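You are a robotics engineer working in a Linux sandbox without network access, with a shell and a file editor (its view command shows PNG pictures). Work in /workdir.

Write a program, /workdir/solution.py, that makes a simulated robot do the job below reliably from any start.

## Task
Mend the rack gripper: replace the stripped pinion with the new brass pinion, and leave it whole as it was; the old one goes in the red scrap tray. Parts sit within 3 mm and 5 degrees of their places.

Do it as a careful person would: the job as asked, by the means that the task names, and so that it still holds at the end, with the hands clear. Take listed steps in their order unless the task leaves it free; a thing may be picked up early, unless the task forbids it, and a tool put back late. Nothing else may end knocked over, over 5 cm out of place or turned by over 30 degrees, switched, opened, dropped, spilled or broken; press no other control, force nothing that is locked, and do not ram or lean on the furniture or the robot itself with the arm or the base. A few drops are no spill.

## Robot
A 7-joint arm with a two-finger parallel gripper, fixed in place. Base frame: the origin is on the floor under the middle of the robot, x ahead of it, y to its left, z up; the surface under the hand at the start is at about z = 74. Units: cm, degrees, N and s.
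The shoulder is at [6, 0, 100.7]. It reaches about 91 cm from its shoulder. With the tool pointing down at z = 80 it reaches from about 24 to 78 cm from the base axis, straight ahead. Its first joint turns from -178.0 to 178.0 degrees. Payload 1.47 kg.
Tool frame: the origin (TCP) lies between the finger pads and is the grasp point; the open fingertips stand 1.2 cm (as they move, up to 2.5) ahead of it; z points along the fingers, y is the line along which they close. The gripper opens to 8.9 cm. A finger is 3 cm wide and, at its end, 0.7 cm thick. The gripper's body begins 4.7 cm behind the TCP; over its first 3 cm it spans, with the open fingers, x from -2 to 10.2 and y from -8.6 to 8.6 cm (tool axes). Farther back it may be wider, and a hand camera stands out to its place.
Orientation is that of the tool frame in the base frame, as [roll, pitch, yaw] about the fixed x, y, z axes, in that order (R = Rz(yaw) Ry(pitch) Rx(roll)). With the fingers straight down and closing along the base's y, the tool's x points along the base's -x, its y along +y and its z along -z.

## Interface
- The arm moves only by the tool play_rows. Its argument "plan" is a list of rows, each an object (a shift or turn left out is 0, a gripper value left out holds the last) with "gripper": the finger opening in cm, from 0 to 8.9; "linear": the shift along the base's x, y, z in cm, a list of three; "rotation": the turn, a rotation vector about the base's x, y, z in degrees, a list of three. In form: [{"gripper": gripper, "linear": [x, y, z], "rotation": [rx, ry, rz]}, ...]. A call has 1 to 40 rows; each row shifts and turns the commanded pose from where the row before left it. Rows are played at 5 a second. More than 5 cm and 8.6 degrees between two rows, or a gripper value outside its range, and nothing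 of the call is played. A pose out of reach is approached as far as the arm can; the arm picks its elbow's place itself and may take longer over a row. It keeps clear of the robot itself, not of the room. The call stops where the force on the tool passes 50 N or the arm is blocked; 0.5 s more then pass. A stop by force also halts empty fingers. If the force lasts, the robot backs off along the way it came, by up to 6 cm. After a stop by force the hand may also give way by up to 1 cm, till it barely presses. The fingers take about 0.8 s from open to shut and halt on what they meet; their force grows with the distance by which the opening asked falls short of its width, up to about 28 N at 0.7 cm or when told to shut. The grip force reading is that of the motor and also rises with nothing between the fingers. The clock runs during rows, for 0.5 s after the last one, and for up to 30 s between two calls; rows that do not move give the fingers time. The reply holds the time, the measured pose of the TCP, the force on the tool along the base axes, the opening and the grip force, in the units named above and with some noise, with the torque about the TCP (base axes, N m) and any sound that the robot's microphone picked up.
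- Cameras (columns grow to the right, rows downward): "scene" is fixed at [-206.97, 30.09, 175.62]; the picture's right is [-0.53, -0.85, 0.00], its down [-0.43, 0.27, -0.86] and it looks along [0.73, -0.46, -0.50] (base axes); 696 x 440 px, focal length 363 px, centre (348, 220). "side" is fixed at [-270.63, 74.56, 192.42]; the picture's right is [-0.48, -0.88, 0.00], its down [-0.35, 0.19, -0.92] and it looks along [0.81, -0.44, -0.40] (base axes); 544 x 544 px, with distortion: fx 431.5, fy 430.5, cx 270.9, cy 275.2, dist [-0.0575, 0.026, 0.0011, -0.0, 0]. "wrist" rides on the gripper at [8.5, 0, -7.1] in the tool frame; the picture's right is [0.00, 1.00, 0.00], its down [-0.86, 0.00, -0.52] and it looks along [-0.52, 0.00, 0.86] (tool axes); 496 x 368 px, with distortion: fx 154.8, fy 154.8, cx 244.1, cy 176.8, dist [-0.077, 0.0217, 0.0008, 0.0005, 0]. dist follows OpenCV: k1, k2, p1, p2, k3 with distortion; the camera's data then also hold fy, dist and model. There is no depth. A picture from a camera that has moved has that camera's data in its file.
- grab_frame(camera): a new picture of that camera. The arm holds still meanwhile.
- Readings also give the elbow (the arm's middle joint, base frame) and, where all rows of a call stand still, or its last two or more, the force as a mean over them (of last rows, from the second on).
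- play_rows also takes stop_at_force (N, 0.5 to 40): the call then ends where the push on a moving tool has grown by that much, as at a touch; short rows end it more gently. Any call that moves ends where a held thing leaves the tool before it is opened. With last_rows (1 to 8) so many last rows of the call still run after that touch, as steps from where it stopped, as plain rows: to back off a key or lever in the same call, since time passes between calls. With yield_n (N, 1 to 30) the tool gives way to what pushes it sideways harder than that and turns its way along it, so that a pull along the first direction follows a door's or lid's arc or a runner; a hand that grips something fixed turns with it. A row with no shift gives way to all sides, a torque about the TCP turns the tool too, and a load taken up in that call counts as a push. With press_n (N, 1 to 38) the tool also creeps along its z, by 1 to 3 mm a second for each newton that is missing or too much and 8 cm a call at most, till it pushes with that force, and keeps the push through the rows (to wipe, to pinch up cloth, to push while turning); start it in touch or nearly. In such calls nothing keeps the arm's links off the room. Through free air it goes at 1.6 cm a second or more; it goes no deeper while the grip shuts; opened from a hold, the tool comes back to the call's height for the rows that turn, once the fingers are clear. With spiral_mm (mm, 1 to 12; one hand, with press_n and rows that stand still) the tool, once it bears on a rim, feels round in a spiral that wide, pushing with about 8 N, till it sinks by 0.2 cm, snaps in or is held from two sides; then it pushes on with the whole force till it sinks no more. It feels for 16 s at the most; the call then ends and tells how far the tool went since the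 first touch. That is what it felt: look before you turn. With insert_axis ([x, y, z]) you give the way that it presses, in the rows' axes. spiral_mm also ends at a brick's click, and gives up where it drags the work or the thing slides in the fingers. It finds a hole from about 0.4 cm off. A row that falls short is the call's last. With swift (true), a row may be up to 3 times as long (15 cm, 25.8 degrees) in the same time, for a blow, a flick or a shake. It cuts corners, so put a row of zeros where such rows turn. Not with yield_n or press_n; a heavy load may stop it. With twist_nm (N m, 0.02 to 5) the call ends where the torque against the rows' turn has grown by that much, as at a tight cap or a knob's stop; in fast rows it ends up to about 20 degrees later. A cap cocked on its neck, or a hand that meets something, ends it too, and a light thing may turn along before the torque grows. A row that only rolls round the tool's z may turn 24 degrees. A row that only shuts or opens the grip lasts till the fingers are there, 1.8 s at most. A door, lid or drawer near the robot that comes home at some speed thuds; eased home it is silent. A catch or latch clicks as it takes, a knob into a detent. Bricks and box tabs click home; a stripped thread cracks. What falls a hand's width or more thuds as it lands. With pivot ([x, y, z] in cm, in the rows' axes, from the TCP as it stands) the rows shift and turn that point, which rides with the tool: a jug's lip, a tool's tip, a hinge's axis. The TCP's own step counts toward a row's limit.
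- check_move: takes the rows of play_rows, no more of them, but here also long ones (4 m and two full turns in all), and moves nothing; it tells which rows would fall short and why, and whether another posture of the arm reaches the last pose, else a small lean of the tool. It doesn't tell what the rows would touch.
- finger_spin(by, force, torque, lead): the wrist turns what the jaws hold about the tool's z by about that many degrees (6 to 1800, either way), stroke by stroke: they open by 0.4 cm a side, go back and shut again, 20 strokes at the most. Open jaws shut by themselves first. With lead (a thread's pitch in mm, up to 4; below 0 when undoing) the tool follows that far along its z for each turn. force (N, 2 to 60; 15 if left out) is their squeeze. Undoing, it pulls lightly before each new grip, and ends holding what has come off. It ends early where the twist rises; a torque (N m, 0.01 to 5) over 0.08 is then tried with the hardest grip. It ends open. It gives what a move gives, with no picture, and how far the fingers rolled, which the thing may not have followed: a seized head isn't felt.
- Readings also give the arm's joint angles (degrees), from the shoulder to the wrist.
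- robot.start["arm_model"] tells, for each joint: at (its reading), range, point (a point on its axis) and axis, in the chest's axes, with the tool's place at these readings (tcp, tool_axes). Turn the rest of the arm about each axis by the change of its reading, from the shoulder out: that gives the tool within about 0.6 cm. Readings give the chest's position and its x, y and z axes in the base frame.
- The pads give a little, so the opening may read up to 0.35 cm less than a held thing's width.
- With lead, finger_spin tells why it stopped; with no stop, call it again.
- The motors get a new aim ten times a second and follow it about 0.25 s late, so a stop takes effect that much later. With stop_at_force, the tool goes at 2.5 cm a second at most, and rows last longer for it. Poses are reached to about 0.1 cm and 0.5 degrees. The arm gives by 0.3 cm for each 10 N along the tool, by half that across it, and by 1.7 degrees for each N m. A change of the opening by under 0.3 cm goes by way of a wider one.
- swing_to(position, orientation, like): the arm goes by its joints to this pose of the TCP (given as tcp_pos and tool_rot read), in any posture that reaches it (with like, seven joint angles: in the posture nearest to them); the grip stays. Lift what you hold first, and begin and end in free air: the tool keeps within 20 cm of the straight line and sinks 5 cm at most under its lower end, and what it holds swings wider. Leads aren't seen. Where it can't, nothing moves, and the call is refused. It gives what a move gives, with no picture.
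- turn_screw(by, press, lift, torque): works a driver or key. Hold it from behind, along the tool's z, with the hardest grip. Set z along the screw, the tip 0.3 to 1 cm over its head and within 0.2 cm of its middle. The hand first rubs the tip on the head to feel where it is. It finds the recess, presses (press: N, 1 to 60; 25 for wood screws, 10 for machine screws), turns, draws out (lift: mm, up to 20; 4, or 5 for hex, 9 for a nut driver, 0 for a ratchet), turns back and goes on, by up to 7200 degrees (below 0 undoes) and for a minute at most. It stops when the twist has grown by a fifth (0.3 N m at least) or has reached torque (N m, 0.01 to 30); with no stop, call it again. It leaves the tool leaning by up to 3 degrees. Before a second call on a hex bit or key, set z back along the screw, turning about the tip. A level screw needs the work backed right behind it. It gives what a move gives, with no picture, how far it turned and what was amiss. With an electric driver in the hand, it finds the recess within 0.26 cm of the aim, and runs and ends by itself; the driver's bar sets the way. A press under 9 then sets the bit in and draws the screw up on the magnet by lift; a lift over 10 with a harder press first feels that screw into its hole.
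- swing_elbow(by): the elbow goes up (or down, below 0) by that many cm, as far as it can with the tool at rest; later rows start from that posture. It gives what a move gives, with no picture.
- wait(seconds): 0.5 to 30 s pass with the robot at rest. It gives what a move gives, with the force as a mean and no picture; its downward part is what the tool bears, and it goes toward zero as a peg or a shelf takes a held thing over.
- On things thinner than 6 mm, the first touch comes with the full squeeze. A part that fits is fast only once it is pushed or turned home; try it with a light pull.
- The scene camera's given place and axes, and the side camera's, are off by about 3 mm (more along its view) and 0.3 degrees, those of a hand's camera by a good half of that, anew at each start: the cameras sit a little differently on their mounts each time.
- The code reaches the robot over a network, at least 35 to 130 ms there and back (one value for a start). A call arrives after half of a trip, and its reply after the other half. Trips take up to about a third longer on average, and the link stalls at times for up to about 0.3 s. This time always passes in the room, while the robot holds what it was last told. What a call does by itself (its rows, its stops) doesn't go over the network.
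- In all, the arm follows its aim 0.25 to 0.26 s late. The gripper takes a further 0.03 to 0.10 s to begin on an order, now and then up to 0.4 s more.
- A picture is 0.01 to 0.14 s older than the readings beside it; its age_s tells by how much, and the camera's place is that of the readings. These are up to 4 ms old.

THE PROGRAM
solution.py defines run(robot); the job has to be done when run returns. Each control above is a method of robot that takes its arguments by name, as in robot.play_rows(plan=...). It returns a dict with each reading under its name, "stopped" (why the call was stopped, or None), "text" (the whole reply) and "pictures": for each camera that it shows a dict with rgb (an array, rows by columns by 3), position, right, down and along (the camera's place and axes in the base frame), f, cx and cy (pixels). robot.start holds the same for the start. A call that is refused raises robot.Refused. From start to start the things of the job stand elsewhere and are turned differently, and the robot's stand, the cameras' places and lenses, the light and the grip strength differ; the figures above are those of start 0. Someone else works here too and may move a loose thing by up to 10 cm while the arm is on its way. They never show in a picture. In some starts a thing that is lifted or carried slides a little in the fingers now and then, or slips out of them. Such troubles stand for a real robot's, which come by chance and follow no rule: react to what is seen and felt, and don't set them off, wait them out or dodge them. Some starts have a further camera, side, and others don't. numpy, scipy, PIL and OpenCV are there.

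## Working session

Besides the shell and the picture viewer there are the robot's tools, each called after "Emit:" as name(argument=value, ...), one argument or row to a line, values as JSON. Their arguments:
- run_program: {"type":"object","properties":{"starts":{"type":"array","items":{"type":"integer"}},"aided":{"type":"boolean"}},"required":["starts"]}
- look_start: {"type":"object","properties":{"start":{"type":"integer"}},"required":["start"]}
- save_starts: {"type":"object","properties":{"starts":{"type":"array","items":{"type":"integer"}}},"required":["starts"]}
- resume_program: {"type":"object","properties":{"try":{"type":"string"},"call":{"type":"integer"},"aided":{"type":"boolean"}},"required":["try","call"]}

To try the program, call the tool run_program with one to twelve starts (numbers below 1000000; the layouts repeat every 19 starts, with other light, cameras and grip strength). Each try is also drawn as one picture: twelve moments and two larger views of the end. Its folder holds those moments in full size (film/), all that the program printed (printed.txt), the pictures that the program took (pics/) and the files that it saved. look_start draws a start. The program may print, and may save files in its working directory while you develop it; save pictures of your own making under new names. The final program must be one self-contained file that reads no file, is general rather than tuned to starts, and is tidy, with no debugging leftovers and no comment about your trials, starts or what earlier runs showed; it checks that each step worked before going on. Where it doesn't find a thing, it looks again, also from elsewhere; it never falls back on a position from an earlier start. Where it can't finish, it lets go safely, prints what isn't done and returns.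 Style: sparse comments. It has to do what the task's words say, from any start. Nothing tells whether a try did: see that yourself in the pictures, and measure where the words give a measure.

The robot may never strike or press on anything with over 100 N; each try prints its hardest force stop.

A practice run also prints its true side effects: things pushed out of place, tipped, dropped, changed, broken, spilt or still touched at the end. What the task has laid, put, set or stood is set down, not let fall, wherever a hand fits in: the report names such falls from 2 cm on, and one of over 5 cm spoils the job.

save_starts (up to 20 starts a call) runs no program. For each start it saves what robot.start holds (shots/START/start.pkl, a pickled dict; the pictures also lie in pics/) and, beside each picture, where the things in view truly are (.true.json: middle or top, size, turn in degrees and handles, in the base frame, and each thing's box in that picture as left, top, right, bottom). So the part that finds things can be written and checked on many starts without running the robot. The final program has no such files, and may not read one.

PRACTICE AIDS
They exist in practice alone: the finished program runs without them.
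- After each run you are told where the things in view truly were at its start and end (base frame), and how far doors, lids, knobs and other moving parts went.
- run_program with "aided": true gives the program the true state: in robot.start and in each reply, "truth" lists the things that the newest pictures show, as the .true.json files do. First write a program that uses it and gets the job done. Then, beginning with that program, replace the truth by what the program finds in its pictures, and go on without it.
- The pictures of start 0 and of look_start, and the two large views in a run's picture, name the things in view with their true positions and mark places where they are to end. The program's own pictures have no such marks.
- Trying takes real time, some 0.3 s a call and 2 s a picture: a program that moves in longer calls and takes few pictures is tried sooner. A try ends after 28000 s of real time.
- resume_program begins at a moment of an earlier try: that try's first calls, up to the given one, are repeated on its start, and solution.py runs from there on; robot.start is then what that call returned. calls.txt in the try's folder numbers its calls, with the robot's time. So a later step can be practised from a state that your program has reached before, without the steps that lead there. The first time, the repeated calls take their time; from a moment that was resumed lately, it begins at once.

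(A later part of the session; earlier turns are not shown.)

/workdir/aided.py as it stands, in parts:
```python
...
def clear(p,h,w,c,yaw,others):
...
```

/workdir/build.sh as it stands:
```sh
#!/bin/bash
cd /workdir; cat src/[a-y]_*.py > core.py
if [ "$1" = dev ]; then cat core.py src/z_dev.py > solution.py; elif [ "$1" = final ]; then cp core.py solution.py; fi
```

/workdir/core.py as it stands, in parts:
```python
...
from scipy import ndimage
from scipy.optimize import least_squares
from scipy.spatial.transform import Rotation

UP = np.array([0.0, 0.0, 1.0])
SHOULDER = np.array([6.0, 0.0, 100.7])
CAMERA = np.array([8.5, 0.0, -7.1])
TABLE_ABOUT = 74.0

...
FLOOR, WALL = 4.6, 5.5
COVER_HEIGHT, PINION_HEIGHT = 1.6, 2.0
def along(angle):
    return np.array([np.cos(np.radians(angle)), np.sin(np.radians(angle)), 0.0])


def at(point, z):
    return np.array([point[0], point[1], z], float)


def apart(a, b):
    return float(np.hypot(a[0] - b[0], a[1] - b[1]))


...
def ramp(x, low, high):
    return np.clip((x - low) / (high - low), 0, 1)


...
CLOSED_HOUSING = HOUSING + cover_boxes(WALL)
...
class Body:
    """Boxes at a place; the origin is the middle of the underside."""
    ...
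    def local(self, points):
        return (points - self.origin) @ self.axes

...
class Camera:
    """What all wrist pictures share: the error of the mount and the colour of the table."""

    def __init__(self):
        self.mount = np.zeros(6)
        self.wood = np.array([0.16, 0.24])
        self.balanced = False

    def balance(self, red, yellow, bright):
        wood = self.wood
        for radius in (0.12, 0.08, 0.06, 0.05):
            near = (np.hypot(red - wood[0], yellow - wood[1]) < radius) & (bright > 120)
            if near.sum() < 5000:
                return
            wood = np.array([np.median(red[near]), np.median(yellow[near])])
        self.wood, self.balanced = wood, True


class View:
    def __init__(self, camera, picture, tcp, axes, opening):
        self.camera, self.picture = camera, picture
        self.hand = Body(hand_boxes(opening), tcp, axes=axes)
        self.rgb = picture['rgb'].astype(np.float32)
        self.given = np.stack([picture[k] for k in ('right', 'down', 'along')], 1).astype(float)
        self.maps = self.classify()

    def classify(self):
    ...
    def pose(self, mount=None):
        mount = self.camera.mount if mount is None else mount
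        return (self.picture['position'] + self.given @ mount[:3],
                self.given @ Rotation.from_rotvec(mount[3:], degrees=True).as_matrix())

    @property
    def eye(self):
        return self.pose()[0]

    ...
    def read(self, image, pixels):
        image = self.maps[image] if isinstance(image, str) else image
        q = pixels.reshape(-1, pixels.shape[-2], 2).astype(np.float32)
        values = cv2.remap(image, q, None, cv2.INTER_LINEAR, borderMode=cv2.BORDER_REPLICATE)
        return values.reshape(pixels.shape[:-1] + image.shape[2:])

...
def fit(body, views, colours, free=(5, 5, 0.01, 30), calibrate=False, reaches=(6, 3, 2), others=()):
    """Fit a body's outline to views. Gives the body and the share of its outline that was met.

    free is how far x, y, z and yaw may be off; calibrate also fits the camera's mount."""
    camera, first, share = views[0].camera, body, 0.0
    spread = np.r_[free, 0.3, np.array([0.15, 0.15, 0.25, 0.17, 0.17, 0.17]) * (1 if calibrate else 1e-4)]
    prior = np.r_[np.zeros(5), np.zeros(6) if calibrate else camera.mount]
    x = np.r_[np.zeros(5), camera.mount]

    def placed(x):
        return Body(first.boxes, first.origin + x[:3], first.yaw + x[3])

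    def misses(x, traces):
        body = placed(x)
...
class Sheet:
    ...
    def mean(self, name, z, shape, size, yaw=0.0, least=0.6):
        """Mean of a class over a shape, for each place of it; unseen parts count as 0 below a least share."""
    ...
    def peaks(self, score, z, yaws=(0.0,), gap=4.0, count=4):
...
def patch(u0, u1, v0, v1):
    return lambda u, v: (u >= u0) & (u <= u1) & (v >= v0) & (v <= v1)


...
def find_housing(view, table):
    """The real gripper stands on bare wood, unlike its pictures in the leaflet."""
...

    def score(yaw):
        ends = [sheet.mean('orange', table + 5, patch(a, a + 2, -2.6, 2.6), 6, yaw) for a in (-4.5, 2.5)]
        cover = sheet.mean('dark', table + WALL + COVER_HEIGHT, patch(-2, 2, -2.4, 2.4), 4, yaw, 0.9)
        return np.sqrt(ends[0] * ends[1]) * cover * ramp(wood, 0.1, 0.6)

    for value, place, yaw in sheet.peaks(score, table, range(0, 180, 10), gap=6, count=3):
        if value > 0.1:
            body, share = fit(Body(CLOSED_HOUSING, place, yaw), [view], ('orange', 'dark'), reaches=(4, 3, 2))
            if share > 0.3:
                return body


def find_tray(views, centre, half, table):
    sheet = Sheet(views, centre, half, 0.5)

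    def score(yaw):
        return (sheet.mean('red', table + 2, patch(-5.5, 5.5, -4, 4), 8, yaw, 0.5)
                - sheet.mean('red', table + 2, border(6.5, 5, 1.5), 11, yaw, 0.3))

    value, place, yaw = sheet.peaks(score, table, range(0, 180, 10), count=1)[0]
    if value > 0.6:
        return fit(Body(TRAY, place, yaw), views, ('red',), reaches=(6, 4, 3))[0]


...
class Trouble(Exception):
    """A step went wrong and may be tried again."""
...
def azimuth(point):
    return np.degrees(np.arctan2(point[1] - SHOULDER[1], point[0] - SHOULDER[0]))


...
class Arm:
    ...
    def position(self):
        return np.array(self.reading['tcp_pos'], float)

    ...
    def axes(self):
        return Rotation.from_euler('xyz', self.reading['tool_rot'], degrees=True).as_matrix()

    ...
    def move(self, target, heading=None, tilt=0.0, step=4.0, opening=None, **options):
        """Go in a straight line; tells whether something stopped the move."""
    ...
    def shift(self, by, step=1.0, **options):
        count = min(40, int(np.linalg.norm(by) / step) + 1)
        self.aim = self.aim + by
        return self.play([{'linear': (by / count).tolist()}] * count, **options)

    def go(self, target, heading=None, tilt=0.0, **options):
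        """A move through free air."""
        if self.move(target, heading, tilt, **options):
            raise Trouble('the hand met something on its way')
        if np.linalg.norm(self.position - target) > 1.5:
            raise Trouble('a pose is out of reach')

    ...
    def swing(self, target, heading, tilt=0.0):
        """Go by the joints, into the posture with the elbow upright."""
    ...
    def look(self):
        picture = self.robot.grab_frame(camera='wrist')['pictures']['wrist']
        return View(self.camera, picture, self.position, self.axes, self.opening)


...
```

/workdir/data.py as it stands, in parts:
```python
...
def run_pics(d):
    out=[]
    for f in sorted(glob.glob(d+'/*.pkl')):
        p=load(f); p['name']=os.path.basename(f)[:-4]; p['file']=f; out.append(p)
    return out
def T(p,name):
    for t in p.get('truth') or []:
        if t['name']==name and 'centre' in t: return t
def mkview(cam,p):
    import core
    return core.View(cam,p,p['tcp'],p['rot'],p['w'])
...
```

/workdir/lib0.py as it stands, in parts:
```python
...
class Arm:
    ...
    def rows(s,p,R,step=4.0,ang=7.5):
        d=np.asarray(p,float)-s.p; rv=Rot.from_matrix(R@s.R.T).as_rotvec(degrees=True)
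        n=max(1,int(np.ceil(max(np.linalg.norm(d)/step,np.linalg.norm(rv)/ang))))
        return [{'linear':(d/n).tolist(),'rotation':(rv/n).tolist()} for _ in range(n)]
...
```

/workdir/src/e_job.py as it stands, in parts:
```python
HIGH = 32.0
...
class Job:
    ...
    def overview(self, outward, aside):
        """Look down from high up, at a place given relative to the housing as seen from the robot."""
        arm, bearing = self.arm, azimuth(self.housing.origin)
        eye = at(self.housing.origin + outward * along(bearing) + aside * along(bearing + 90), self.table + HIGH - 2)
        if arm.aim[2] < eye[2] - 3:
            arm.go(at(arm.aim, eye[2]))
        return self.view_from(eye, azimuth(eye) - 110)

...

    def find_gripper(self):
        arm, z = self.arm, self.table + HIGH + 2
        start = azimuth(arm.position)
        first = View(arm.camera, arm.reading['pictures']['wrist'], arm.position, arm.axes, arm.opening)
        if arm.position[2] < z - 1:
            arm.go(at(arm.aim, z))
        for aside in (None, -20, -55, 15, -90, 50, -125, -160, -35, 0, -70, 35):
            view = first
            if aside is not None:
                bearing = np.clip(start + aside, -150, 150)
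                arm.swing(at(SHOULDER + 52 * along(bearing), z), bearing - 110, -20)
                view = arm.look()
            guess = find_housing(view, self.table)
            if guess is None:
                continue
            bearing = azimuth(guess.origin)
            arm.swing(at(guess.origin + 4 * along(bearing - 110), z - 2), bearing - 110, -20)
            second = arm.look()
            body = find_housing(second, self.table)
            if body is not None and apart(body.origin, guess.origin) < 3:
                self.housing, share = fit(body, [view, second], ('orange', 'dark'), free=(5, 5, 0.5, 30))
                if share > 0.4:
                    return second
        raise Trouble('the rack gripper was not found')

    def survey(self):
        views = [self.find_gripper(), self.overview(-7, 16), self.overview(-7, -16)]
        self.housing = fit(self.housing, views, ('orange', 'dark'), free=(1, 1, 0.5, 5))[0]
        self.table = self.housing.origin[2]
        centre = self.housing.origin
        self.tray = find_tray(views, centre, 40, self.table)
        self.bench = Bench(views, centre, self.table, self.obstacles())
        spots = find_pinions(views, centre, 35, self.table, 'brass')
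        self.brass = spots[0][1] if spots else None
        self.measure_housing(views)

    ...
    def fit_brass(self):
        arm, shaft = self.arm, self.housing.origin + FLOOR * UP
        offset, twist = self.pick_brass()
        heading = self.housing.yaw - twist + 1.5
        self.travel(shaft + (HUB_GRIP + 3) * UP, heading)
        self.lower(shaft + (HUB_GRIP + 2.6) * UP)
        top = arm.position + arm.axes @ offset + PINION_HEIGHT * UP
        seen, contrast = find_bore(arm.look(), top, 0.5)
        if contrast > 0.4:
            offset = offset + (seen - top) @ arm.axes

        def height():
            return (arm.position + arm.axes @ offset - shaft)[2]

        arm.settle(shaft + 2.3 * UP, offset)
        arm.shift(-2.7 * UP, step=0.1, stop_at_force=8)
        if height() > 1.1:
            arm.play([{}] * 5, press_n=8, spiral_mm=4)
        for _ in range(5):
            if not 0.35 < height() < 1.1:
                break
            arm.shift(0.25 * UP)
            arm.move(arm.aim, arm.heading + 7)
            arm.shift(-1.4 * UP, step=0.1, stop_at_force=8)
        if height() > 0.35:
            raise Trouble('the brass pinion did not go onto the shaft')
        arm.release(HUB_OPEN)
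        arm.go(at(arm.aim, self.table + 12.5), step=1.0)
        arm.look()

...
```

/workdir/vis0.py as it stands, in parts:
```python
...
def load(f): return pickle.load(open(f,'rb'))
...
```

View /workdir/tmp/a.png

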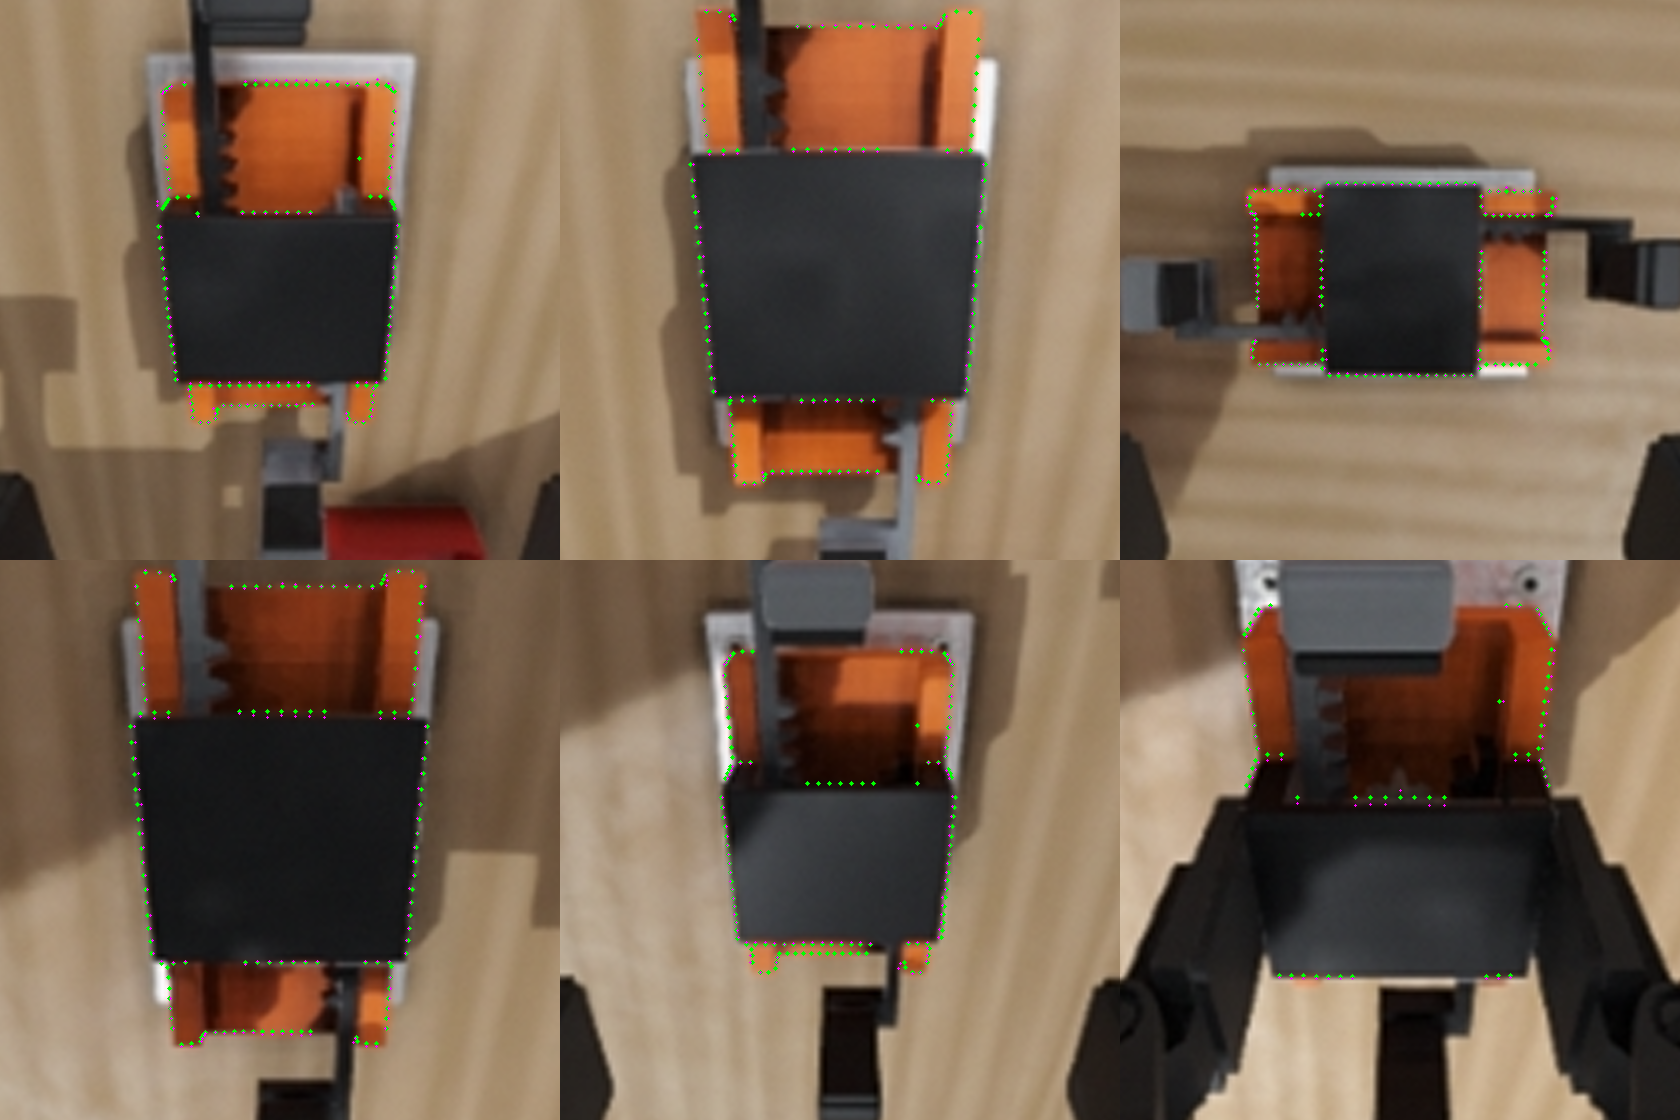

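```bash
cd /workdir; python3 - <<'E'
from data import *
from core import *
np.set_printoptions(precision=3,suppress=True,linewidth=220)
for d,idx in (('runs/012_start29',range(15)),('runs/011_start28',(0,2,4,5,6,7,8,10,22,24,25,28))):
  ps=run_pics(d)
  for i in idx:
    p=ps[i]; R=p['rot']; h=np.degrees(np.arctan2(-R[0,1],R[1,1]))
    A=np.stack([p['right'],p['down'],p['along']],1)
    print(i,round(h),R.T@(p['position']-p['tcp']),Rot.from_matrix(R.T@A).as_euler('xyz',degrees=True))
E
```

```text
0 0 [ 8.6   0.07 -7.07] [-31.123   0.008  90.074]
1 -24 [ 8.613  0.015 -6.996] [-31.173   0.035  90.126]
2 -45 [ 8.644  0.008 -7.091] [-31.169   0.203  90.022]
3 -27 [ 8.667  0.023 -7.009] [-31.069  -0.037  89.953]
4 -62 [ 8.641 -0.011 -7.06 ] [-31.011   0.006  90.156]
5 135 [ 8.418  0.019 -7.06 ] [-31.171  -0.029  90.011]
6 135 [ 8.36   0.008 -7.065] [-31.202   0.061  90.117]
7 -135 [ 8.529 -0.14  -7.151] [-31.135   0.032  90.157]
8 -45 [ 8.647  0.069 -7.035] [-31.086  -0.039  89.991]
9 -45 [ 8.691 -0.087 -7.051] [-31.04   -0.06   90.059]
10 -45 [ 8.646 -0.    -7.095] [-31.099  -0.012  90.049]
11 -30 [ 8.616 -0.024 -7.09 ] [-31.131   0.032  90.041]
12 -59 [ 8.668 -0.045 -7.06 ] [-31.161  -0.066  90.018]
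13 -58 [ 8.635 -0.027 -7.09 ] [-31.142  -0.031  90.049]
14 -43 [ 8.653  0.022 -7.115] [-31.116   0.063  90.114]
0 43 [ 8.315  0.055 -7.083] [-31.114  -0.082  90.072]
2 10 [ 8.413  0.084 -6.901] [-31.097  -0.03   90.031]
4 -65 [ 8.548  0.124 -7.101] [-31.211   0.07   89.898]
5 10 [ 8.421  0.086 -7.019] [-31.158  -0.033  90.032]
6 -45 [ 8.514  0.106 -7.032] [-31.135  -0.051  89.844]
7 -100 [ 8.608  0.011 -7.065] [-31.084   0.006  89.82 ]
8 -45 [ 8.453  0.11  -7.01 ] [-31.18    0.083  89.977]
10 -45 [ 8.522  0.11  -7.095] [-31.166   0.094  89.893]
22 -174 [ 8.627 -0.055 -7.075] [-31.06    0.023  89.878]
24 -174 [ 8.582 -0.066 -7.02 ] [-31.137   0.022  89.896]
25 -174 [ 8.565 -0.09  -7.105] [-31.03   -0.071  89.975]
28 -45 [ 8.516  0.125 -7.105] [-31.147   0.105  89.915]
```

```bash
cd /workdir; cat > t3.py <<'E'
from data import *
from core import *
np.set_printoptions(precision=2,suppress=True,linewidth=220)
for d in [f'runs/011_start{s}' for s in (19,20,21,22,23,24,25,26,28)]+['runs/012_start29']:
    ps=run_pics(d)
    A=np.vstack([np.hstack([p['rot'],np.eye(3)]) for p in ps]); y=np.concatenate([p['position']-p['tcp'] for p in ps])
    x=np.linalg.lstsq(A,y,rcond=None)[0]; r=(A@x-y).std()
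    M0=np.array([[0,1,0],[-.857,0,-.515],[-.515,0,.857]]).T; M0=Rot.from_matrix(M0).as_matrix()
    y2=np.concatenate([Rot.from_matrix(axes(p)@(p['rot']@M0).T).as_rotvec(degrees=True) for p in ps])
    x2=np.linalg.lstsq(A,y2,rcond=None)[0]; r2=(A@x2-y2).std()
    E=Rot.from_rotvec(-x2[3:],degrees=True).as_matrix()
    for p in ps:
        p['position']=p['position']-x[3:]
        for k in('right','down','along'): p[k]=E@p[k]
    cam=Camera(); vs=[mkview(cam,p) for p in ps[:10]]
    t=T(ps[8],'gear cover'); true=Body(CLOSED_HOUSING,at(t['centre'],74),t['yaw'])
    b0,sh0=fit(true,vs[2:10],('orange','dark'),free=(1,1,.5,5),reaches=(6,3,2,2))
    b,sh=fit(true,vs[2:10],('orange','dark'),free=(1,1,.5,5),calibrate=True,reaches=(6,3,2,2))
    print(d[-2:],'m',x[:3],'e',x[3:],'%.3f'%r,'M',x2[:3],'E',x2[3:],'%.3f'%r2,'| plain',true.local(b0.origin),'%.2f'%sh0,'cal',true.local(b.origin),'%.2f'%sh,cam.mount)
E
python3 t3.py; cat runs/012_start29/pics/003_wrist.json
```

```text
19 m [ 8.51  0.03 -7.07] e [ 0.02 -0.13  0.02] 0.022 M [ 0.03 -0.13 -0.08] E [-0.05 -0.02 -0.07] 0.039 | plain [-0.26  0.12 -0.16] 0.50 cal [-0.01  0.04 -0.12] 0.80 [-0.11  0.08  0.38 -0.33  0.05  0.27]
20 m [ 8.51 -0.   -7.08] e [-0.04 -0.08 -0.  ] 0.020 M [-0.   -0.14  0.04] E [ 0.01 -0.07  0.07] 0.033 | plain [ 0.15 -0.27 -0.01] 0.51 cal [-0.03 -0.03 -0.02] 0.80 [ 0.15 -0.03 -0.38  0.15  0.34  0.15]
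21 m [ 8.53  0.01 -7.19] e [-0.1  -0.05 -0.1 ] 0.023 M [ 0.02 -0.12 -0.01] E [ 0.08 -0.06  0.09] 0.040 | plain [ 0.07 -0.03 -0.18] 0.63 cal [-0.06 -0.04  0.01] 0.76 [-0.11 -0.04 -0.43 -0.12  0.27  0.12]
22 m [ 8.51 -0.01 -7.03] e [-0.11 -0.03  0.05] 0.019 M [-0.   -0.12  0.01] E [-0.08 -0.02 -0.06] 0.034 | plain [-0.04  0.01 -0.19] 0.70 cal [ 0.04 -0.08  0.03] 0.77 [-0.17  0.09  0.01 -0.16  0.22  0.19]
23 m [ 8.52  0.01 -6.89] e [-0.13  0.03  0.19] 0.042 M [ 0.   -0.12 -0.03] E [-0.07 -0.01 -0.03] 0.051 | plain [-0.03 -0.08 -0.42] 0.68 cal [-0.01 -0.06 -0.17] 0.71 [-0.03  0.06 -0.18 -0.22  0.18 -0.15]
24 m [ 8.51  0.01 -7.09] e [ 0.09 -0.09 -0.01] 0.022 M [ 0.01 -0.12 -0.04] E [-0.04 -0.   -0.07] 0.040 | plain [ 0.32  0.07 -0.11] 0.51 cal [ 0.01 -0.02 -0.2 ] 0.73 [-0.15 -0.33 -0.43 -0.13  0.27  0.06]
25 m [ 8.51 -0.   -7.13] e [-0.08  0.08 -0.05] 0.025 M [ 0.01 -0.12  0.  ] E [ 0.07 -0.16 -0.02] 0.044 | plain [ 0.01 -0.06 -0.03] 0.78 cal [ 0.05 -0.02  0.04] 0.84 [-0.04 -0.04  0.15 -0.25  0.28 -0.13]
26 m [ 8.5   0.   -6.96] e [-0.07  0.12  0.13] 0.025 M [ 0.02 -0.13 -0.15] E [ 0.01 -0.05 -0.15] 0.037 | plain [-0.03 -0.08 -0.05] 0.74 cal [ 0.01 -0.08 -0.08] 0.80 [-0.03 -0.03  0.22 -0.04  0.06  0.38]
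28 m [ 8.5   0.   -7.07] e [0.07 0.1  0.  ] 0.032 M [ 0.01 -0.11  0.17] E [ 0.01 -0.07  0.24] 0.047 | plain [ 0.05 -0.11 -0.09] 0.74 cal [ 0.03 -0.02  0.03] 0.81 [ 0.05  0.03 -0.05 -0.11  0.21 -0.18]
29 m [ 8.52 -0.   -7.08] e [-0.1   0.08  0.  ] 0.030 M [ 0.   -0.14 -0.09] E [ 0.02  0.03 -0.15] 0.054 | plain [-0.06 -0.08 -0.01] 0.58 cal [-0.05 -0.03  0.01] 0.80 [ 0.09  0.   -0.01 -0.05  0.07 -0.03]
{"position": [4.8, 54.27, 117.56], "right": [0.4146, 0.91, -0.0019], "down": [0.8929, -0.4065, 0.1938], "along": [0.1756, -0.0819, -0.9811], "f": 154.8, "cx": 244.1, "cy": 176.8, "fy": 154.8, "dist": [-0.077, 0.0217, 0.0008, 0.0005, 0], "model": "radial", "age_s": 0.033}
```

```bash
cd /workdir; python3 - <<'E'
s=open('src/b_view.py').read()
s=s.replace('''    """What all wrist pictures share: the error of the mount and the colour of the table."""

    def __init__(self):
        self.mount = np.zeros(6)
        self.wood = np.array([0.16, 0.24])
        self.balanced = False
''','''    """What all wrist pictures share: the errors of the given camera pose and the colour of the table."""

    def __init__(self):
        self.mount, self.drift = np.zeros(6), np.zeros(6)
        self.rows, self.errors = [0.5 * np.eye(3, 6)], [np.zeros((3, 2))]
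        self.wood = np.array([0.16, 0.24])
        self.balanced = False

    def compare(self, eye, given, tcp, axes):
        """The camera is rigid on the hand, so whatever of its pose does not turn with the hand is an error."""
        turn = Rotation.from_matrix(given @ (axes @ CAMERA_AXES).T).as_rotvec(degrees=True)
        self.rows.append(np.hstack([axes, np.eye(3)]))
        self.errors.append(np.stack([eye - tcp - axes @ CAMERA, turn], 1))
        self.drift = np.linalg.lstsq(np.vstack(self.rows), np.vstack(self.errors), rcond=None)[0][3:].T.ravel()
''')
s=s.replace('''        self.maps = self.classify()
''','''        camera.compare(picture['position'], self.given, tcp, axes)
        self.maps = self.classify()
''')
s=s.replace('''        return (self.picture['position'] + self.given @ mount[:3],
                self.given @ Rotation.from_rotvec(mount[3:], degrees=True).as_matrix())
''','''        drift = self.camera.drift
        undo, lean = Rotation.from_rotvec([-drift[3:], mount[3:]], degrees=True).as_matrix()
        return self.picture['position'] - drift[:3] + self.given @ mount[:3], undo @ self.given @ lean
''')
s=s.replace("np.array([0.15, 0.15, 0.25, 0.17, 0.17, 0.17])","np.array([0.2, 0.2, 0.3, 0.3, 0.3, 0.3])")
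s=s.replace("[0.5 * np.eye(3, 6)]","[np.eye(3, 6)]")
open('src/b_view.py','w').write(s)
s=open('src/a_geo.py').read()
s=s.replace("TABLE_ABOUT =","CAMERA_AXES = Rotation.from_euler('xz', [-31.13, 90], degrees=True).as_matrix()\nTABLE_ABOUT =")
s=s.replace("from scipy.optimize import least_squares\n","")
open('src/a_geo.py','w').write(s)
s=open('src/c_find.py').read()
i=s.index("    def score(yaw):\n        ends"); j=s.index("def find_tray")
s=s[:i]+'''    def score(yaw):
        ends = [sheet.mean('orange', table + 5, patch(2.5, 4.5, -2.6, 1), 6, yaw + half) for half in (0, 180)]
        cover = sheet.mean('dark', table + WALL + COVER_HEIGHT, patch(-2, 2, -2.4, 2.4), 4, yaw, 0.9)
        return np.sqrt(ends[0] * ends[1]) * cover * ramp(wood, 0.1, 0.6)

    fits = [fit(Body(CLOSED_HOUSING, place, yaw + turn), [view], ('orange', 'dark'), reaches=(4, 3, 2, 2))
            for value, place, yaw in sheet.peaks(score, table, range(0, 180, 10), gap=6, count=3) if value > 0.1
            for turn in (-15, 0, 15)]
    body, share = max(fits, key=lambda f: f[1], default=(None, 0))
    return body if share > 0.4 else None


'''+s[j:]
open('src/c_find.py','w').write(s)
E
./build.sh; cat > t4.py <<'E'
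from data import *
from core import *
import json,time,core
np.set_printoptions(precision=2,suppress=True,linewidth=220)
log=[]; f0=core.fit
def f(*a,**k):
    r=f0(*a,**k); log.append(r); return r
core.fit=f
def test(tag,v,c):
    log.clear(); b=find_housing(v,74)
    good=max([s for k,s in log if apart(k.origin,c)<1.5],default=0); bad=max([s for k,s in log if apart(k.origin,c)>3],default=0)
    return '%.2f/%.2f'%(good,bad)+('' if b is None else ' ok' if apart(b.origin,c)<1.2 else ' WRONG')
out=[]
for s in range(19):
    d=load(f'shots/{s}/start.pkl'); cam=Camera(); R=Rot.from_euler('xyz',d['tool_rot'],degrees=True).as_matrix()
    v=View(cam,d['pictures']['wrist'],np.array(d['tcp_pos']),R,8.9)
    Tr=json.load(open(glob.glob(f'shots/{s}/pics/*scene.true.json')[0])); Tr=Tr if isinstance(Tr,list) else Tr['things']
    out.append(test(s,v,[t for t in Tr if t['name']=='gear cover'][0]['centre']))
print(out)
for d in [f'runs/011_start{s}' for s in range(19,29)]+['runs/012_start29','runs/012_start34']:
    ps=run_pics(d)[:6 if d[-2:]=='34' else 5]; cam=Camera(); vs=[mkview(cam,p) for p in ps]
    c=[T(p,'gear cover') for p in ps if T(p,'gear cover')][0]['centre']
    print(d,[test(d,v,c) for v in vs],cam.drift)
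E
python3 t4.py
```

```text
['0.74/0.22 ok', '0.63/0.00 ok', '0.76/0.42 ok', '0.75/0.00 ok', '0.83/0.21 ok', '0.76/0.50 ok', '0.74/0.39 ok', '0.82/0.00 ok', '0.00/0.00', '0.74/0.47 ok', '0.84/0.00 ok', '0.00/0.00', '0.79/0.00 ok', '0.85/0.47 ok', '0.00/0.00', '0.59/0.49 ok', '0.00/0.00', '0.00/0.00', '0.00/0.00']
runs/011_start19 ['0.78/0.18 ok', '0.00/0.00', '0.83/0.60 ok', '0.67/0.55 ok', '0.89/0.27 ok'] [-0.   -0.12 -0.03 -0.12 -0.04  0.03]
runs/011_start20 ['0.81/0.00 ok', '0.82/0.24 ok', '0.86/0.20 ok', '0.69/0.21 ok', '0.77/0.15 ok'] [-0.03 -0.11 -0.01  0.01 -0.07  0.05]
runs/011_start21 ['0.68/0.00 ok', '0.00/0.00', '0.75/0.00 ok', '0.66/0.00 ok', '0.64/0.23 ok'] [-0.13 -0.05 -0.02  0.06 -0.04  0.11]
runs/011_start22 ['0.81/0.00 ok', '0.77/0.00 ok', '0.89/0.00 ok', '0.74/0.00 ok', '0.87/0.39 ok'] [-0.12 -0.04 -0.01 -0.08 -0.02 -0.06]
runs/011_start23 ['0.00/0.00', '0.63/0.00 ok', '0.74/0.28 ok', '0.62/0.41 ok', '0.67/0.27 ok'] [-0.15  0.04 -0.05 -0.09 -0.01  0.04]
runs/011_start24 ['0.66/0.29 ok', '0.65/0.18 ok', '0.73/0.22 ok', '0.66/0.30 ok', '0.81/0.20 ok'] [ 0.08 -0.07 -0.03 -0.11 -0.   -0.02]
runs/011_start25 ['0.75/0.54 ok', '0.87/0.27 ok', '0.87/0.25 ok', '0.78/0.40 ok', '0.91/0.30 ok'] [-0.11  0.06 -0.05 -0.   -0.22  0.03]
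runs/011_start26 ['0.00/0.00', '0.73/0.00 ok', '0.82/0.28 ok', '0.74/0.20 ok', '0.80/0.11 ok'] [-0.06  0.12 -0.03 -0.04 -0.03  0.  ]
runs/011_start27 ['0.82/0.00 ok', '0.00/0.00', '0.79/0.00 ok', '0.83/0.34 ok', '0.79/0.34 ok'] [-0.1   0.09 -0.02 -0.03  0.02  0.12]
runs/011_start28 ['0.77/0.28 ok', '0.91/0.26 ok', '0.84/0.40 ok', '0.71/0.17 ok', '0.89/0.22 ok'] [ 0.06  0.11 -0.07 -0.06 -0.06  0.03]
runs/012_start29 ['0.00/0.00', '0.72/0.57 ok', '0.51/0.31 ok', '0.77/0.52 ok', '0.89/0.18 ok'] [-0.09  0.08 -0.01  0.04 -0.03 -0.08]
runs/012_start34 ['0.89/0.46 ok', '0.68/0.26 ok', '0.74/0.23 ok', '0.62/0.25 ok', '0.00/0.16', '0.45/0.32 ok'] [-0.11  0.02 -0.   -0.03  0.03 -0.07]
```

```bash
cd /workdir; python3 - <<'E'
s=open('src/c_find.py').read()
i=s.index("    fits = [fit(Body(CLOSED"); j=s.index("def find_tray")
s=s[:i]+'''    best, merit = None, 0.06
    for value, place, yaw in sheet.peaks(score, table, range(0, 180, 10), gap=6, count=3):
        for turn in (0, -15, 15) if value > merit else ():
            body, share = fit(Body(CLOSED_HOUSING, place, yaw + turn), [view], ('orange', 'dark'), reaches=(4, 3, 2, 2))
            if share > 0.35 and value * share > merit:
                best, merit = body, value * share
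    return best


'''+s[j:]
open('src/c_find.py','w').write(s)
s=open('src/e_job.py').read()
i=s.index("    def find_gripper"); j=s.index("    def survey")
s=s[:i]+'''    def find_gripper(self):
        """Sweep round until a second view, taken from above it, confirms a sighting."""
        arm, z = self.arm, self.table + HIGH + 2
        start = azimuth(arm.position)
        if arm.position[2] < z - 1:
            arm.go(at(arm.aim, z))
        for aside in (-20, -55, 15, -90, 50, -125, 85, -35, 0, -70, 35):
            bearing, radius, sighting = np.clip(start + aside, -150, 150), 52, None
            for _ in range(3):
                arm.swing(at(SHOULDER + radius * along(bearing), z), bearing - 110, -20)
                view = arm.look()
                body = find_housing(view, self.table)
                if body is None:
                    break
                if sighting and apart(body.origin, sighting[0].origin) < 2:
                    self.housing = body
                    return [sighting[1], view]
                sighting = body, view
                bearing, radius = azimuth(body.origin) - 4, np.clip(apart(body.origin, SHOULDER), 40, 58)
        raise Trouble('the rack gripper was not found')

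'''+s[j:]
s=s.replace("views = [self.find_gripper(), self.overview(-7, 16), self.overview(-7, -16)]","views = self.find_gripper() + [self.overview(-7, 16), self.overview(-7, -16)]")
s=s.replace("self.housing.yaw - twist + 1.5","self.housing.yaw - twist + 0.5")
s=s.replace('''        arm.shift(-2.7 * UP, step=0.1, stop_at_force=8)
''','''        arm.shift(-2.7 * UP, step=0.1, stop_at_force=10)
''')
s=s.replace('''        for _ in range(5):
            if not 0.35 < height() < 1.1:
                break
            arm.shift(0.25 * UP)
            arm.move(arm.aim, arm.heading + 7)
            arm.shift(-1.4 * UP, step=0.1, stop_at_force=8)
''','''        for turn in (-3, 4, -8, 9, -13, 14, 0):
            if not 0.35 < height() < 1.1:
                break
            arm.shift(0.25 * UP + 0.03 * at(arm.reading['contact_force'], 0))
            arm.move(arm.aim, heading + turn)
            arm.shift(-1.4 * UP, step=0.1, stop_at_force=10)
''')
open('src/e_job.py','w').write(s)
E
./build.sh dev
```

```text
(no output)
```

Emit:
run_program(
  starts=[29,30,31,32,34,36],
  aided=true,
)

```text
start 29: the program crashed; ended at 54 s after 30 calls; force stops 0; side effects: none; picture: runs/015_start29/film.png
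truly, at the start (base frame, cm): brass pinion middle [21.1, 36.9, 75.0], turned -58.0 degrees; gear cover middle [30.3, 52.9, 80.3], turned -45.0 degrees; red scrap tray top [14.0, 63.5, 74.4], turned -45.0 degrees; red scrap tray middle [14.0, 63.5, 75.4], turned -45.0 degrees; grey gripper jaw middle [26.1, 56.1, 80.4], slid to 0.0 (shut 0.0, open 2.0)
truly, at the end (base frame, cm): gear cover middle [38.1, 57.7, 74.8], turned 121.0 degrees; stripped pinion middle [30.3, 52.9, 79.6], turned -45.0 degrees; red scrap tray top [14.0, 63.5, 74.4], turned -45.0 degrees; black gripper jaw middle [34.4, 49.7, 80.4], slid to 0.0 (shut 0.0, open 2.0); grey gripper jaw middle [26.1, 56.1, 80.4], slid to 0.0 (shut 0.0, open 2.0); gripper leaflet middle [50.8, 75.2, 87.3], turned -52.0 degrees; red wire reel middle [73.0, 55.4, 75.2], turned 135.0 degrees; black wire reel middle [78.3, 50.1, 75.2], turned 172.0 degrees; red scrap tray middle [14.0, 63.5, 75.4], turned -45.0 degrees; red plug middle [61.2, 21.1, 74.6], turned -45.0 degrees; green wire reel middle [79.3, 60.5, 75.2], turned -114.0 degrees; yellow wire reel middle [83.7, 44.8, 75.2], turned -151.0 degrees; red plug middle [64.9, 17.4, 74.6], turned -45.0 degrees; blue wire reel middle [84.6, 55.2, 75.2], turned -77.0 degrees; red lead middle [55.6, 11.8, 74.3]; white plug middle [68.3, 14.0, 74.6], turned -45.0 degrees
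truly, parts that move: grey gripper jaw slides from 0 (shut) to 20 (open) mm: 0 at the start, 0 to 0 on the way, 0 at the end; black gripper jaw slides from 0 (shut) to 20 (open) mm: 0 at the start, 0 to 0 on the way, 0 at the end
take_cover_off: the part slipped out of the fingers
calls 30 pics 11 cpu 13 t 54.0 housing [30.24 52.89 74.05] 315.1 seat [30.3  52.9  79.55]
Traceback (most recent call last):
  File "solution.py", line 1028, in run
    _run(spy)
    ~~~~^^^^^
  File "solution.py", line 985, in run
    job.work()
    ~~~~~~~~^^
  File "solution.py", line 978, in work
    self.attempt(step)
    ~~~~~~~~~~~~^^^^^^
  File "solution.py", line 969, in attempt
    return step()
  File "solution.py", line 829, in take_cover_off
    grasp = home.origin + COVER_GRIP * UP
            ^^^^^^^^^^^
AttributeError: 'NoneType' object has no attribute 'origin'

start 30: the program ran to its end; ended at 276 s after 204 calls; force stops 0; side effects: none; picture: runs/015_start30/film.png
truly, at the start (base frame, cm): brass pinion middle [32.1, 45.5, 75.0], turned -170.0 degrees; gear cover middle [40.9, 49.4, 80.3], turned -45.0 degrees; red scrap tray top [24.6, 60.0, 74.4], turned -45.0 degrees; red lead middle [66.2, 8.2, 74.3]; black gripper jaw middle [45.0, 46.2, 80.4], slid to 0.0 (shut 0.0, open 2.0)
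truly, at the end (base frame, cm): 
truly, parts that move: black gripper jaw slides from 0 (shut) to 20 (open) mm: 0 at the start, 0 to 0 on the way, 0 at the end; grey gripper jaw slides from 0 (shut) to 20 (open) mm: 0 at the start, 0 to 0 on the way, 0 at the end
fit_brass: the part slipped out of the fingers
fit_brass: a pose is out of reach
fit_brass: the brass pinion was not caught
fit_brass: a pose is out of reach
fit_brass: a pose is out of reach
Stopped: a pose is out of reach. Not done: fit the brass pinion, put the cover back.
calls 204 pics 61 cpu 32 t 275.9 housing [40.88 49.35 74.01] 314.9 seat [40.9  49.29 79.51]

start 31: the program ran to its end; ended at 68 s after 39 calls; force stops 0; side effects: gr pinion old is still touched; picture: runs/015_start31/film.png
truly, at the start (base frame, cm): brass pinion middle [25.6, 49.9, 75.0], turned -175.0 degrees; gear cover middle [26.7, 63.5, 80.3], turned -45.0 degrees; red scrap tray top [10.5, 74.1, 74.4], turned -45.0 degrees; grey gripper jaw middle [22.6, 66.7, 80.4], slid to 0.0 (shut 0.0, open 2.0); black gripper jaw middle [30.9, 60.3, 80.4], slid to 0.0 (shut 0.0, open 2.0)
truly, at the end (base frame, cm): brass pinion middle [25.6, 49.9, 75.0], turned -175.0 degrees; gear cover middle [14.7, 57.5, 74.8], turned -45.0 degrees; stripped pinion middle [26.7, 63.3, 100.5], turned -45.0 degrees; red scrap tray top [10.5, 74.1, 74.4], turned -45.0 degrees; black gripper jaw middle [30.9, 60.3, 80.4], slid to 0.0 (shut 0.0, open 2.0); grey gripper jaw middle [22.6, 66.7, 80.4], slid to 0.0 (shut 0.0, open 2.0); red scrap tray middle [10.5, 74.1, 75.4], turned -45.0 degrees; gripper leaflet middle [39.0, 91.4, 87.3], turned -38.0 degrees
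truly, parts that move: grey gripper jaw slides from 0 (shut) to 20 (open) mm: 0 at the start, 0 to 0 on the way, 0 at the end; black gripper jaw slides from 0 (shut) to 20 (open) mm: 0 at the start, 0 to 0 on the way, 0 at the end
scrap_old_pinion: a pose is out of reach
Stopped: a pose is out of reach. Not done: put the stripped pinion in the tray, fit the brass pinion, put the cover back.
calls 39 pics 11 cpu 12 t 67.9 housing [26.75 63.5  73.92] 315.1 seat [26.77 63.47 79.42]

start 32: the program crashed; ended at 49 s after 28 calls; force stops 0; side effects: none; picture: runs/015_start32/film.png
truly, at the start (base frame, cm): brass pinion middle [35.7, 43.4, 75.0], turned -84.0 degrees; gear cover middle [19.7, 56.4, 80.3], turned -45.0 degrees; red scrap tray top [14.7, 44.5, 74.4], turned -29.0 degrees; red scrap tray middle [14.7, 44.5, 75.4], turned -29.0 degrees; grey gripper jaw middle [15.5, 59.6, 80.4], slid to 0.0 (shut 0.0, open 2.0); black gripper jaw middle [23.8, 53.3, 80.4], slid to 0.0 (shut 0.0, open 2.0)
truly, at the end (base frame, cm): brass pinion middle [35.7, 43.4, 75.0], turned -84.0 degrees; gear cover middle [11.3, 58.3, 75.2], turned -160.0 degrees; red scrap tray top [14.7, 44.5, 74.4], turned -29.0 degrees; grey gripper jaw middle [15.5, 59.6, 80.4], slid to 0.0 (shut 0.0, open 2.0); black gripper jaw middle [23.8, 53.3, 80.4], slid to 0.0 (shut 0.0, open 2.0); red scrap tray middle [14.7, 44.5, 75.4], turned -29.0 degrees; gripper leaflet middle [30.9, 75.8, 87.3], turned -37.0 degrees
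truly, parts that move: grey gripper jaw slides from 0 (shut) to 20 (open) mm: 0 at the start, 0 to 0 on the way, 0 at the end; black gripper jaw slides from 0 (shut) to 20 (open) mm: 0 at the start, 0 to 0 on the way, 0 at the end
take_cover_off: the part slipped out of the fingers
calls 28 pics 11 cpu 13 t 49.0 housing [19.66 56.43 73.94] 315.1 seat [19.74 56.41 79.44]
Traceback (most recent call last):
  File "solution.py", line 1028, in run
    _run(spy)
    ~~~~^^^^^
  File "solution.py", line 985, in run
    job.work()
    ~~~~~~~~^^
  File "solution.py", line 978, in work
    self.attempt(step)
    ~~~~~~~~~~~~^^^^^^
  File "solution.py", line 969, in attempt
    return step()
  File "solution.py", line 829, in take_cover_off
    grasp = home.origin + COVER_GRIP * UP
            ^^^^^^^^^^^
AttributeError: 'NoneType' object has no attribute 'origin'

start 34: the program ran to its end; ended at 159 s after 103 calls; force stops 0; side effects: none; picture: runs/015_start34/film.png
truly, at the start (base frame, cm): brass pinion middle [54.5, 6.5, 75.0], turned 10.0 degrees; gear cover middle [48.8, 11.0, 80.3], turned -90.0 degrees; red scrap tray top [44.8, 30.0, 74.4], turned -90.0 degrees; black gripper jaw middle [49.5, 5.8, 80.4], slid to 0.0 (shut 0.0, open 2.0); grey gripper jaw middle [48.1, 16.2, 80.4], slid to 0.0 (shut 0.0, open 2.0); gripper leaflet middle [68.7, 19.4, 87.3], turned -91.0 degrees; red scrap tray middle [44.8, 30.0, 75.4], turned -90.0 degrees
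truly, at the end (base frame, cm): gear cover middle [48.8, 11.0, 80.3], turned -90.0 degrees; red scrap tray top [44.8, 30.0, 74.4], turned -90.0 degrees; black gripper jaw middle [49.5, 5.8, 80.4], slid to 0.0 (shut 0.0, open 2.0); grey gripper jaw middle [48.1, 16.2, 80.4], slid to 0.0 (shut 0.0, open 2.0); gripper leaflet middle [68.7, 19.4, 87.3], turned -91.0 degrees; red scrap tray middle [44.8, 30.0, 75.4], turned -90.0 degrees; red wire reel middle [80.8, -17.5, 75.2], turned 90.0 degrees
truly, parts that move: black gripper jaw slides from 0 (shut) to 20 (open) mm: 0 at the start, 0 to 0 on the way, 0 at the end; grey gripper jaw slides from 0 (shut) to 20 (open) mm: 0 at the start, 0 to 0 on the way, 0 at the end
fit_brass: the hand met something on its way down
Done.
calls 103 pics 22 cpu 16 t 159.3 housing [48.79 11.01 74.01] 269.9 seat [48.8  10.93 79.51]

start 36: the program ran to its end; ended at 155 s after 101 calls; force stops 0; side effects: none; picture: runs/015_start36/film.png
truly, at the start (base frame, cm): brass pinion middle [50.9, 47.8, 75.0], turned 82.0 degrees; gear cover middle [37.3, 45.8, 80.3], turned -45.0 degrees; red scrap tray top [31.3, 36.1, 74.4], turned 165.0 degrees; black gripper jaw middle [41.5, 42.6, 80.4], slid to 0.0 (shut 0.0, open 2.0); grey gripper jaw middle [33.2, 49.0, 80.4], slid to 0.0 (shut 0.0, open 2.0); red scrap tray middle [31.3, 36.1, 75.4], turned 165.0 degrees; gripper leaflet middle [55.9, 65.9, 87.3], turned -44.0 degrees; red plug middle [68.3, 14.0, 74.6], turned -45.0 degrees
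truly, at the end (base frame, cm): gear cover middle [37.3, 45.8, 80.3], turned -46.0 degrees; stripped pinion middle [31.1, 36.4, 75.4], turned -45.0 degrees; red scrap tray top [31.3, 36.1, 74.4], turned 165.0 degrees; black gripper jaw middle [41.5, 42.6, 80.4], slid to 0.0 (shut 0.0, open 2.0); grey gripper jaw middle [33.2, 49.0, 80.4], slid to 0.0 (shut 0.0, open 2.0); red scrap tray middle [31.3, 36.1, 75.4], turned 165.0 degrees; gripper leaflet middle [55.9, 65.9, 87.3], turned -44.0 degrees; red wire reel middle [80.1, 48.3, 75.2], turned 135.0 degrees
truly, parts that move: black gripper jaw slides from 0 (shut) to 20 (open) mm: 0 at the start, 0 to 0 on the way, 0 at the end; grey gripper jaw slides from 0 (shut) to 20 (open) mm: 0 at the start, 0 to 0 on the way, 0 at the end
Done.
calls 101 pics 20 cpu 16 t 155.2 housing [37.33 45.83 73.95] 315.0 seat [37.38 45.74 79.45]
```

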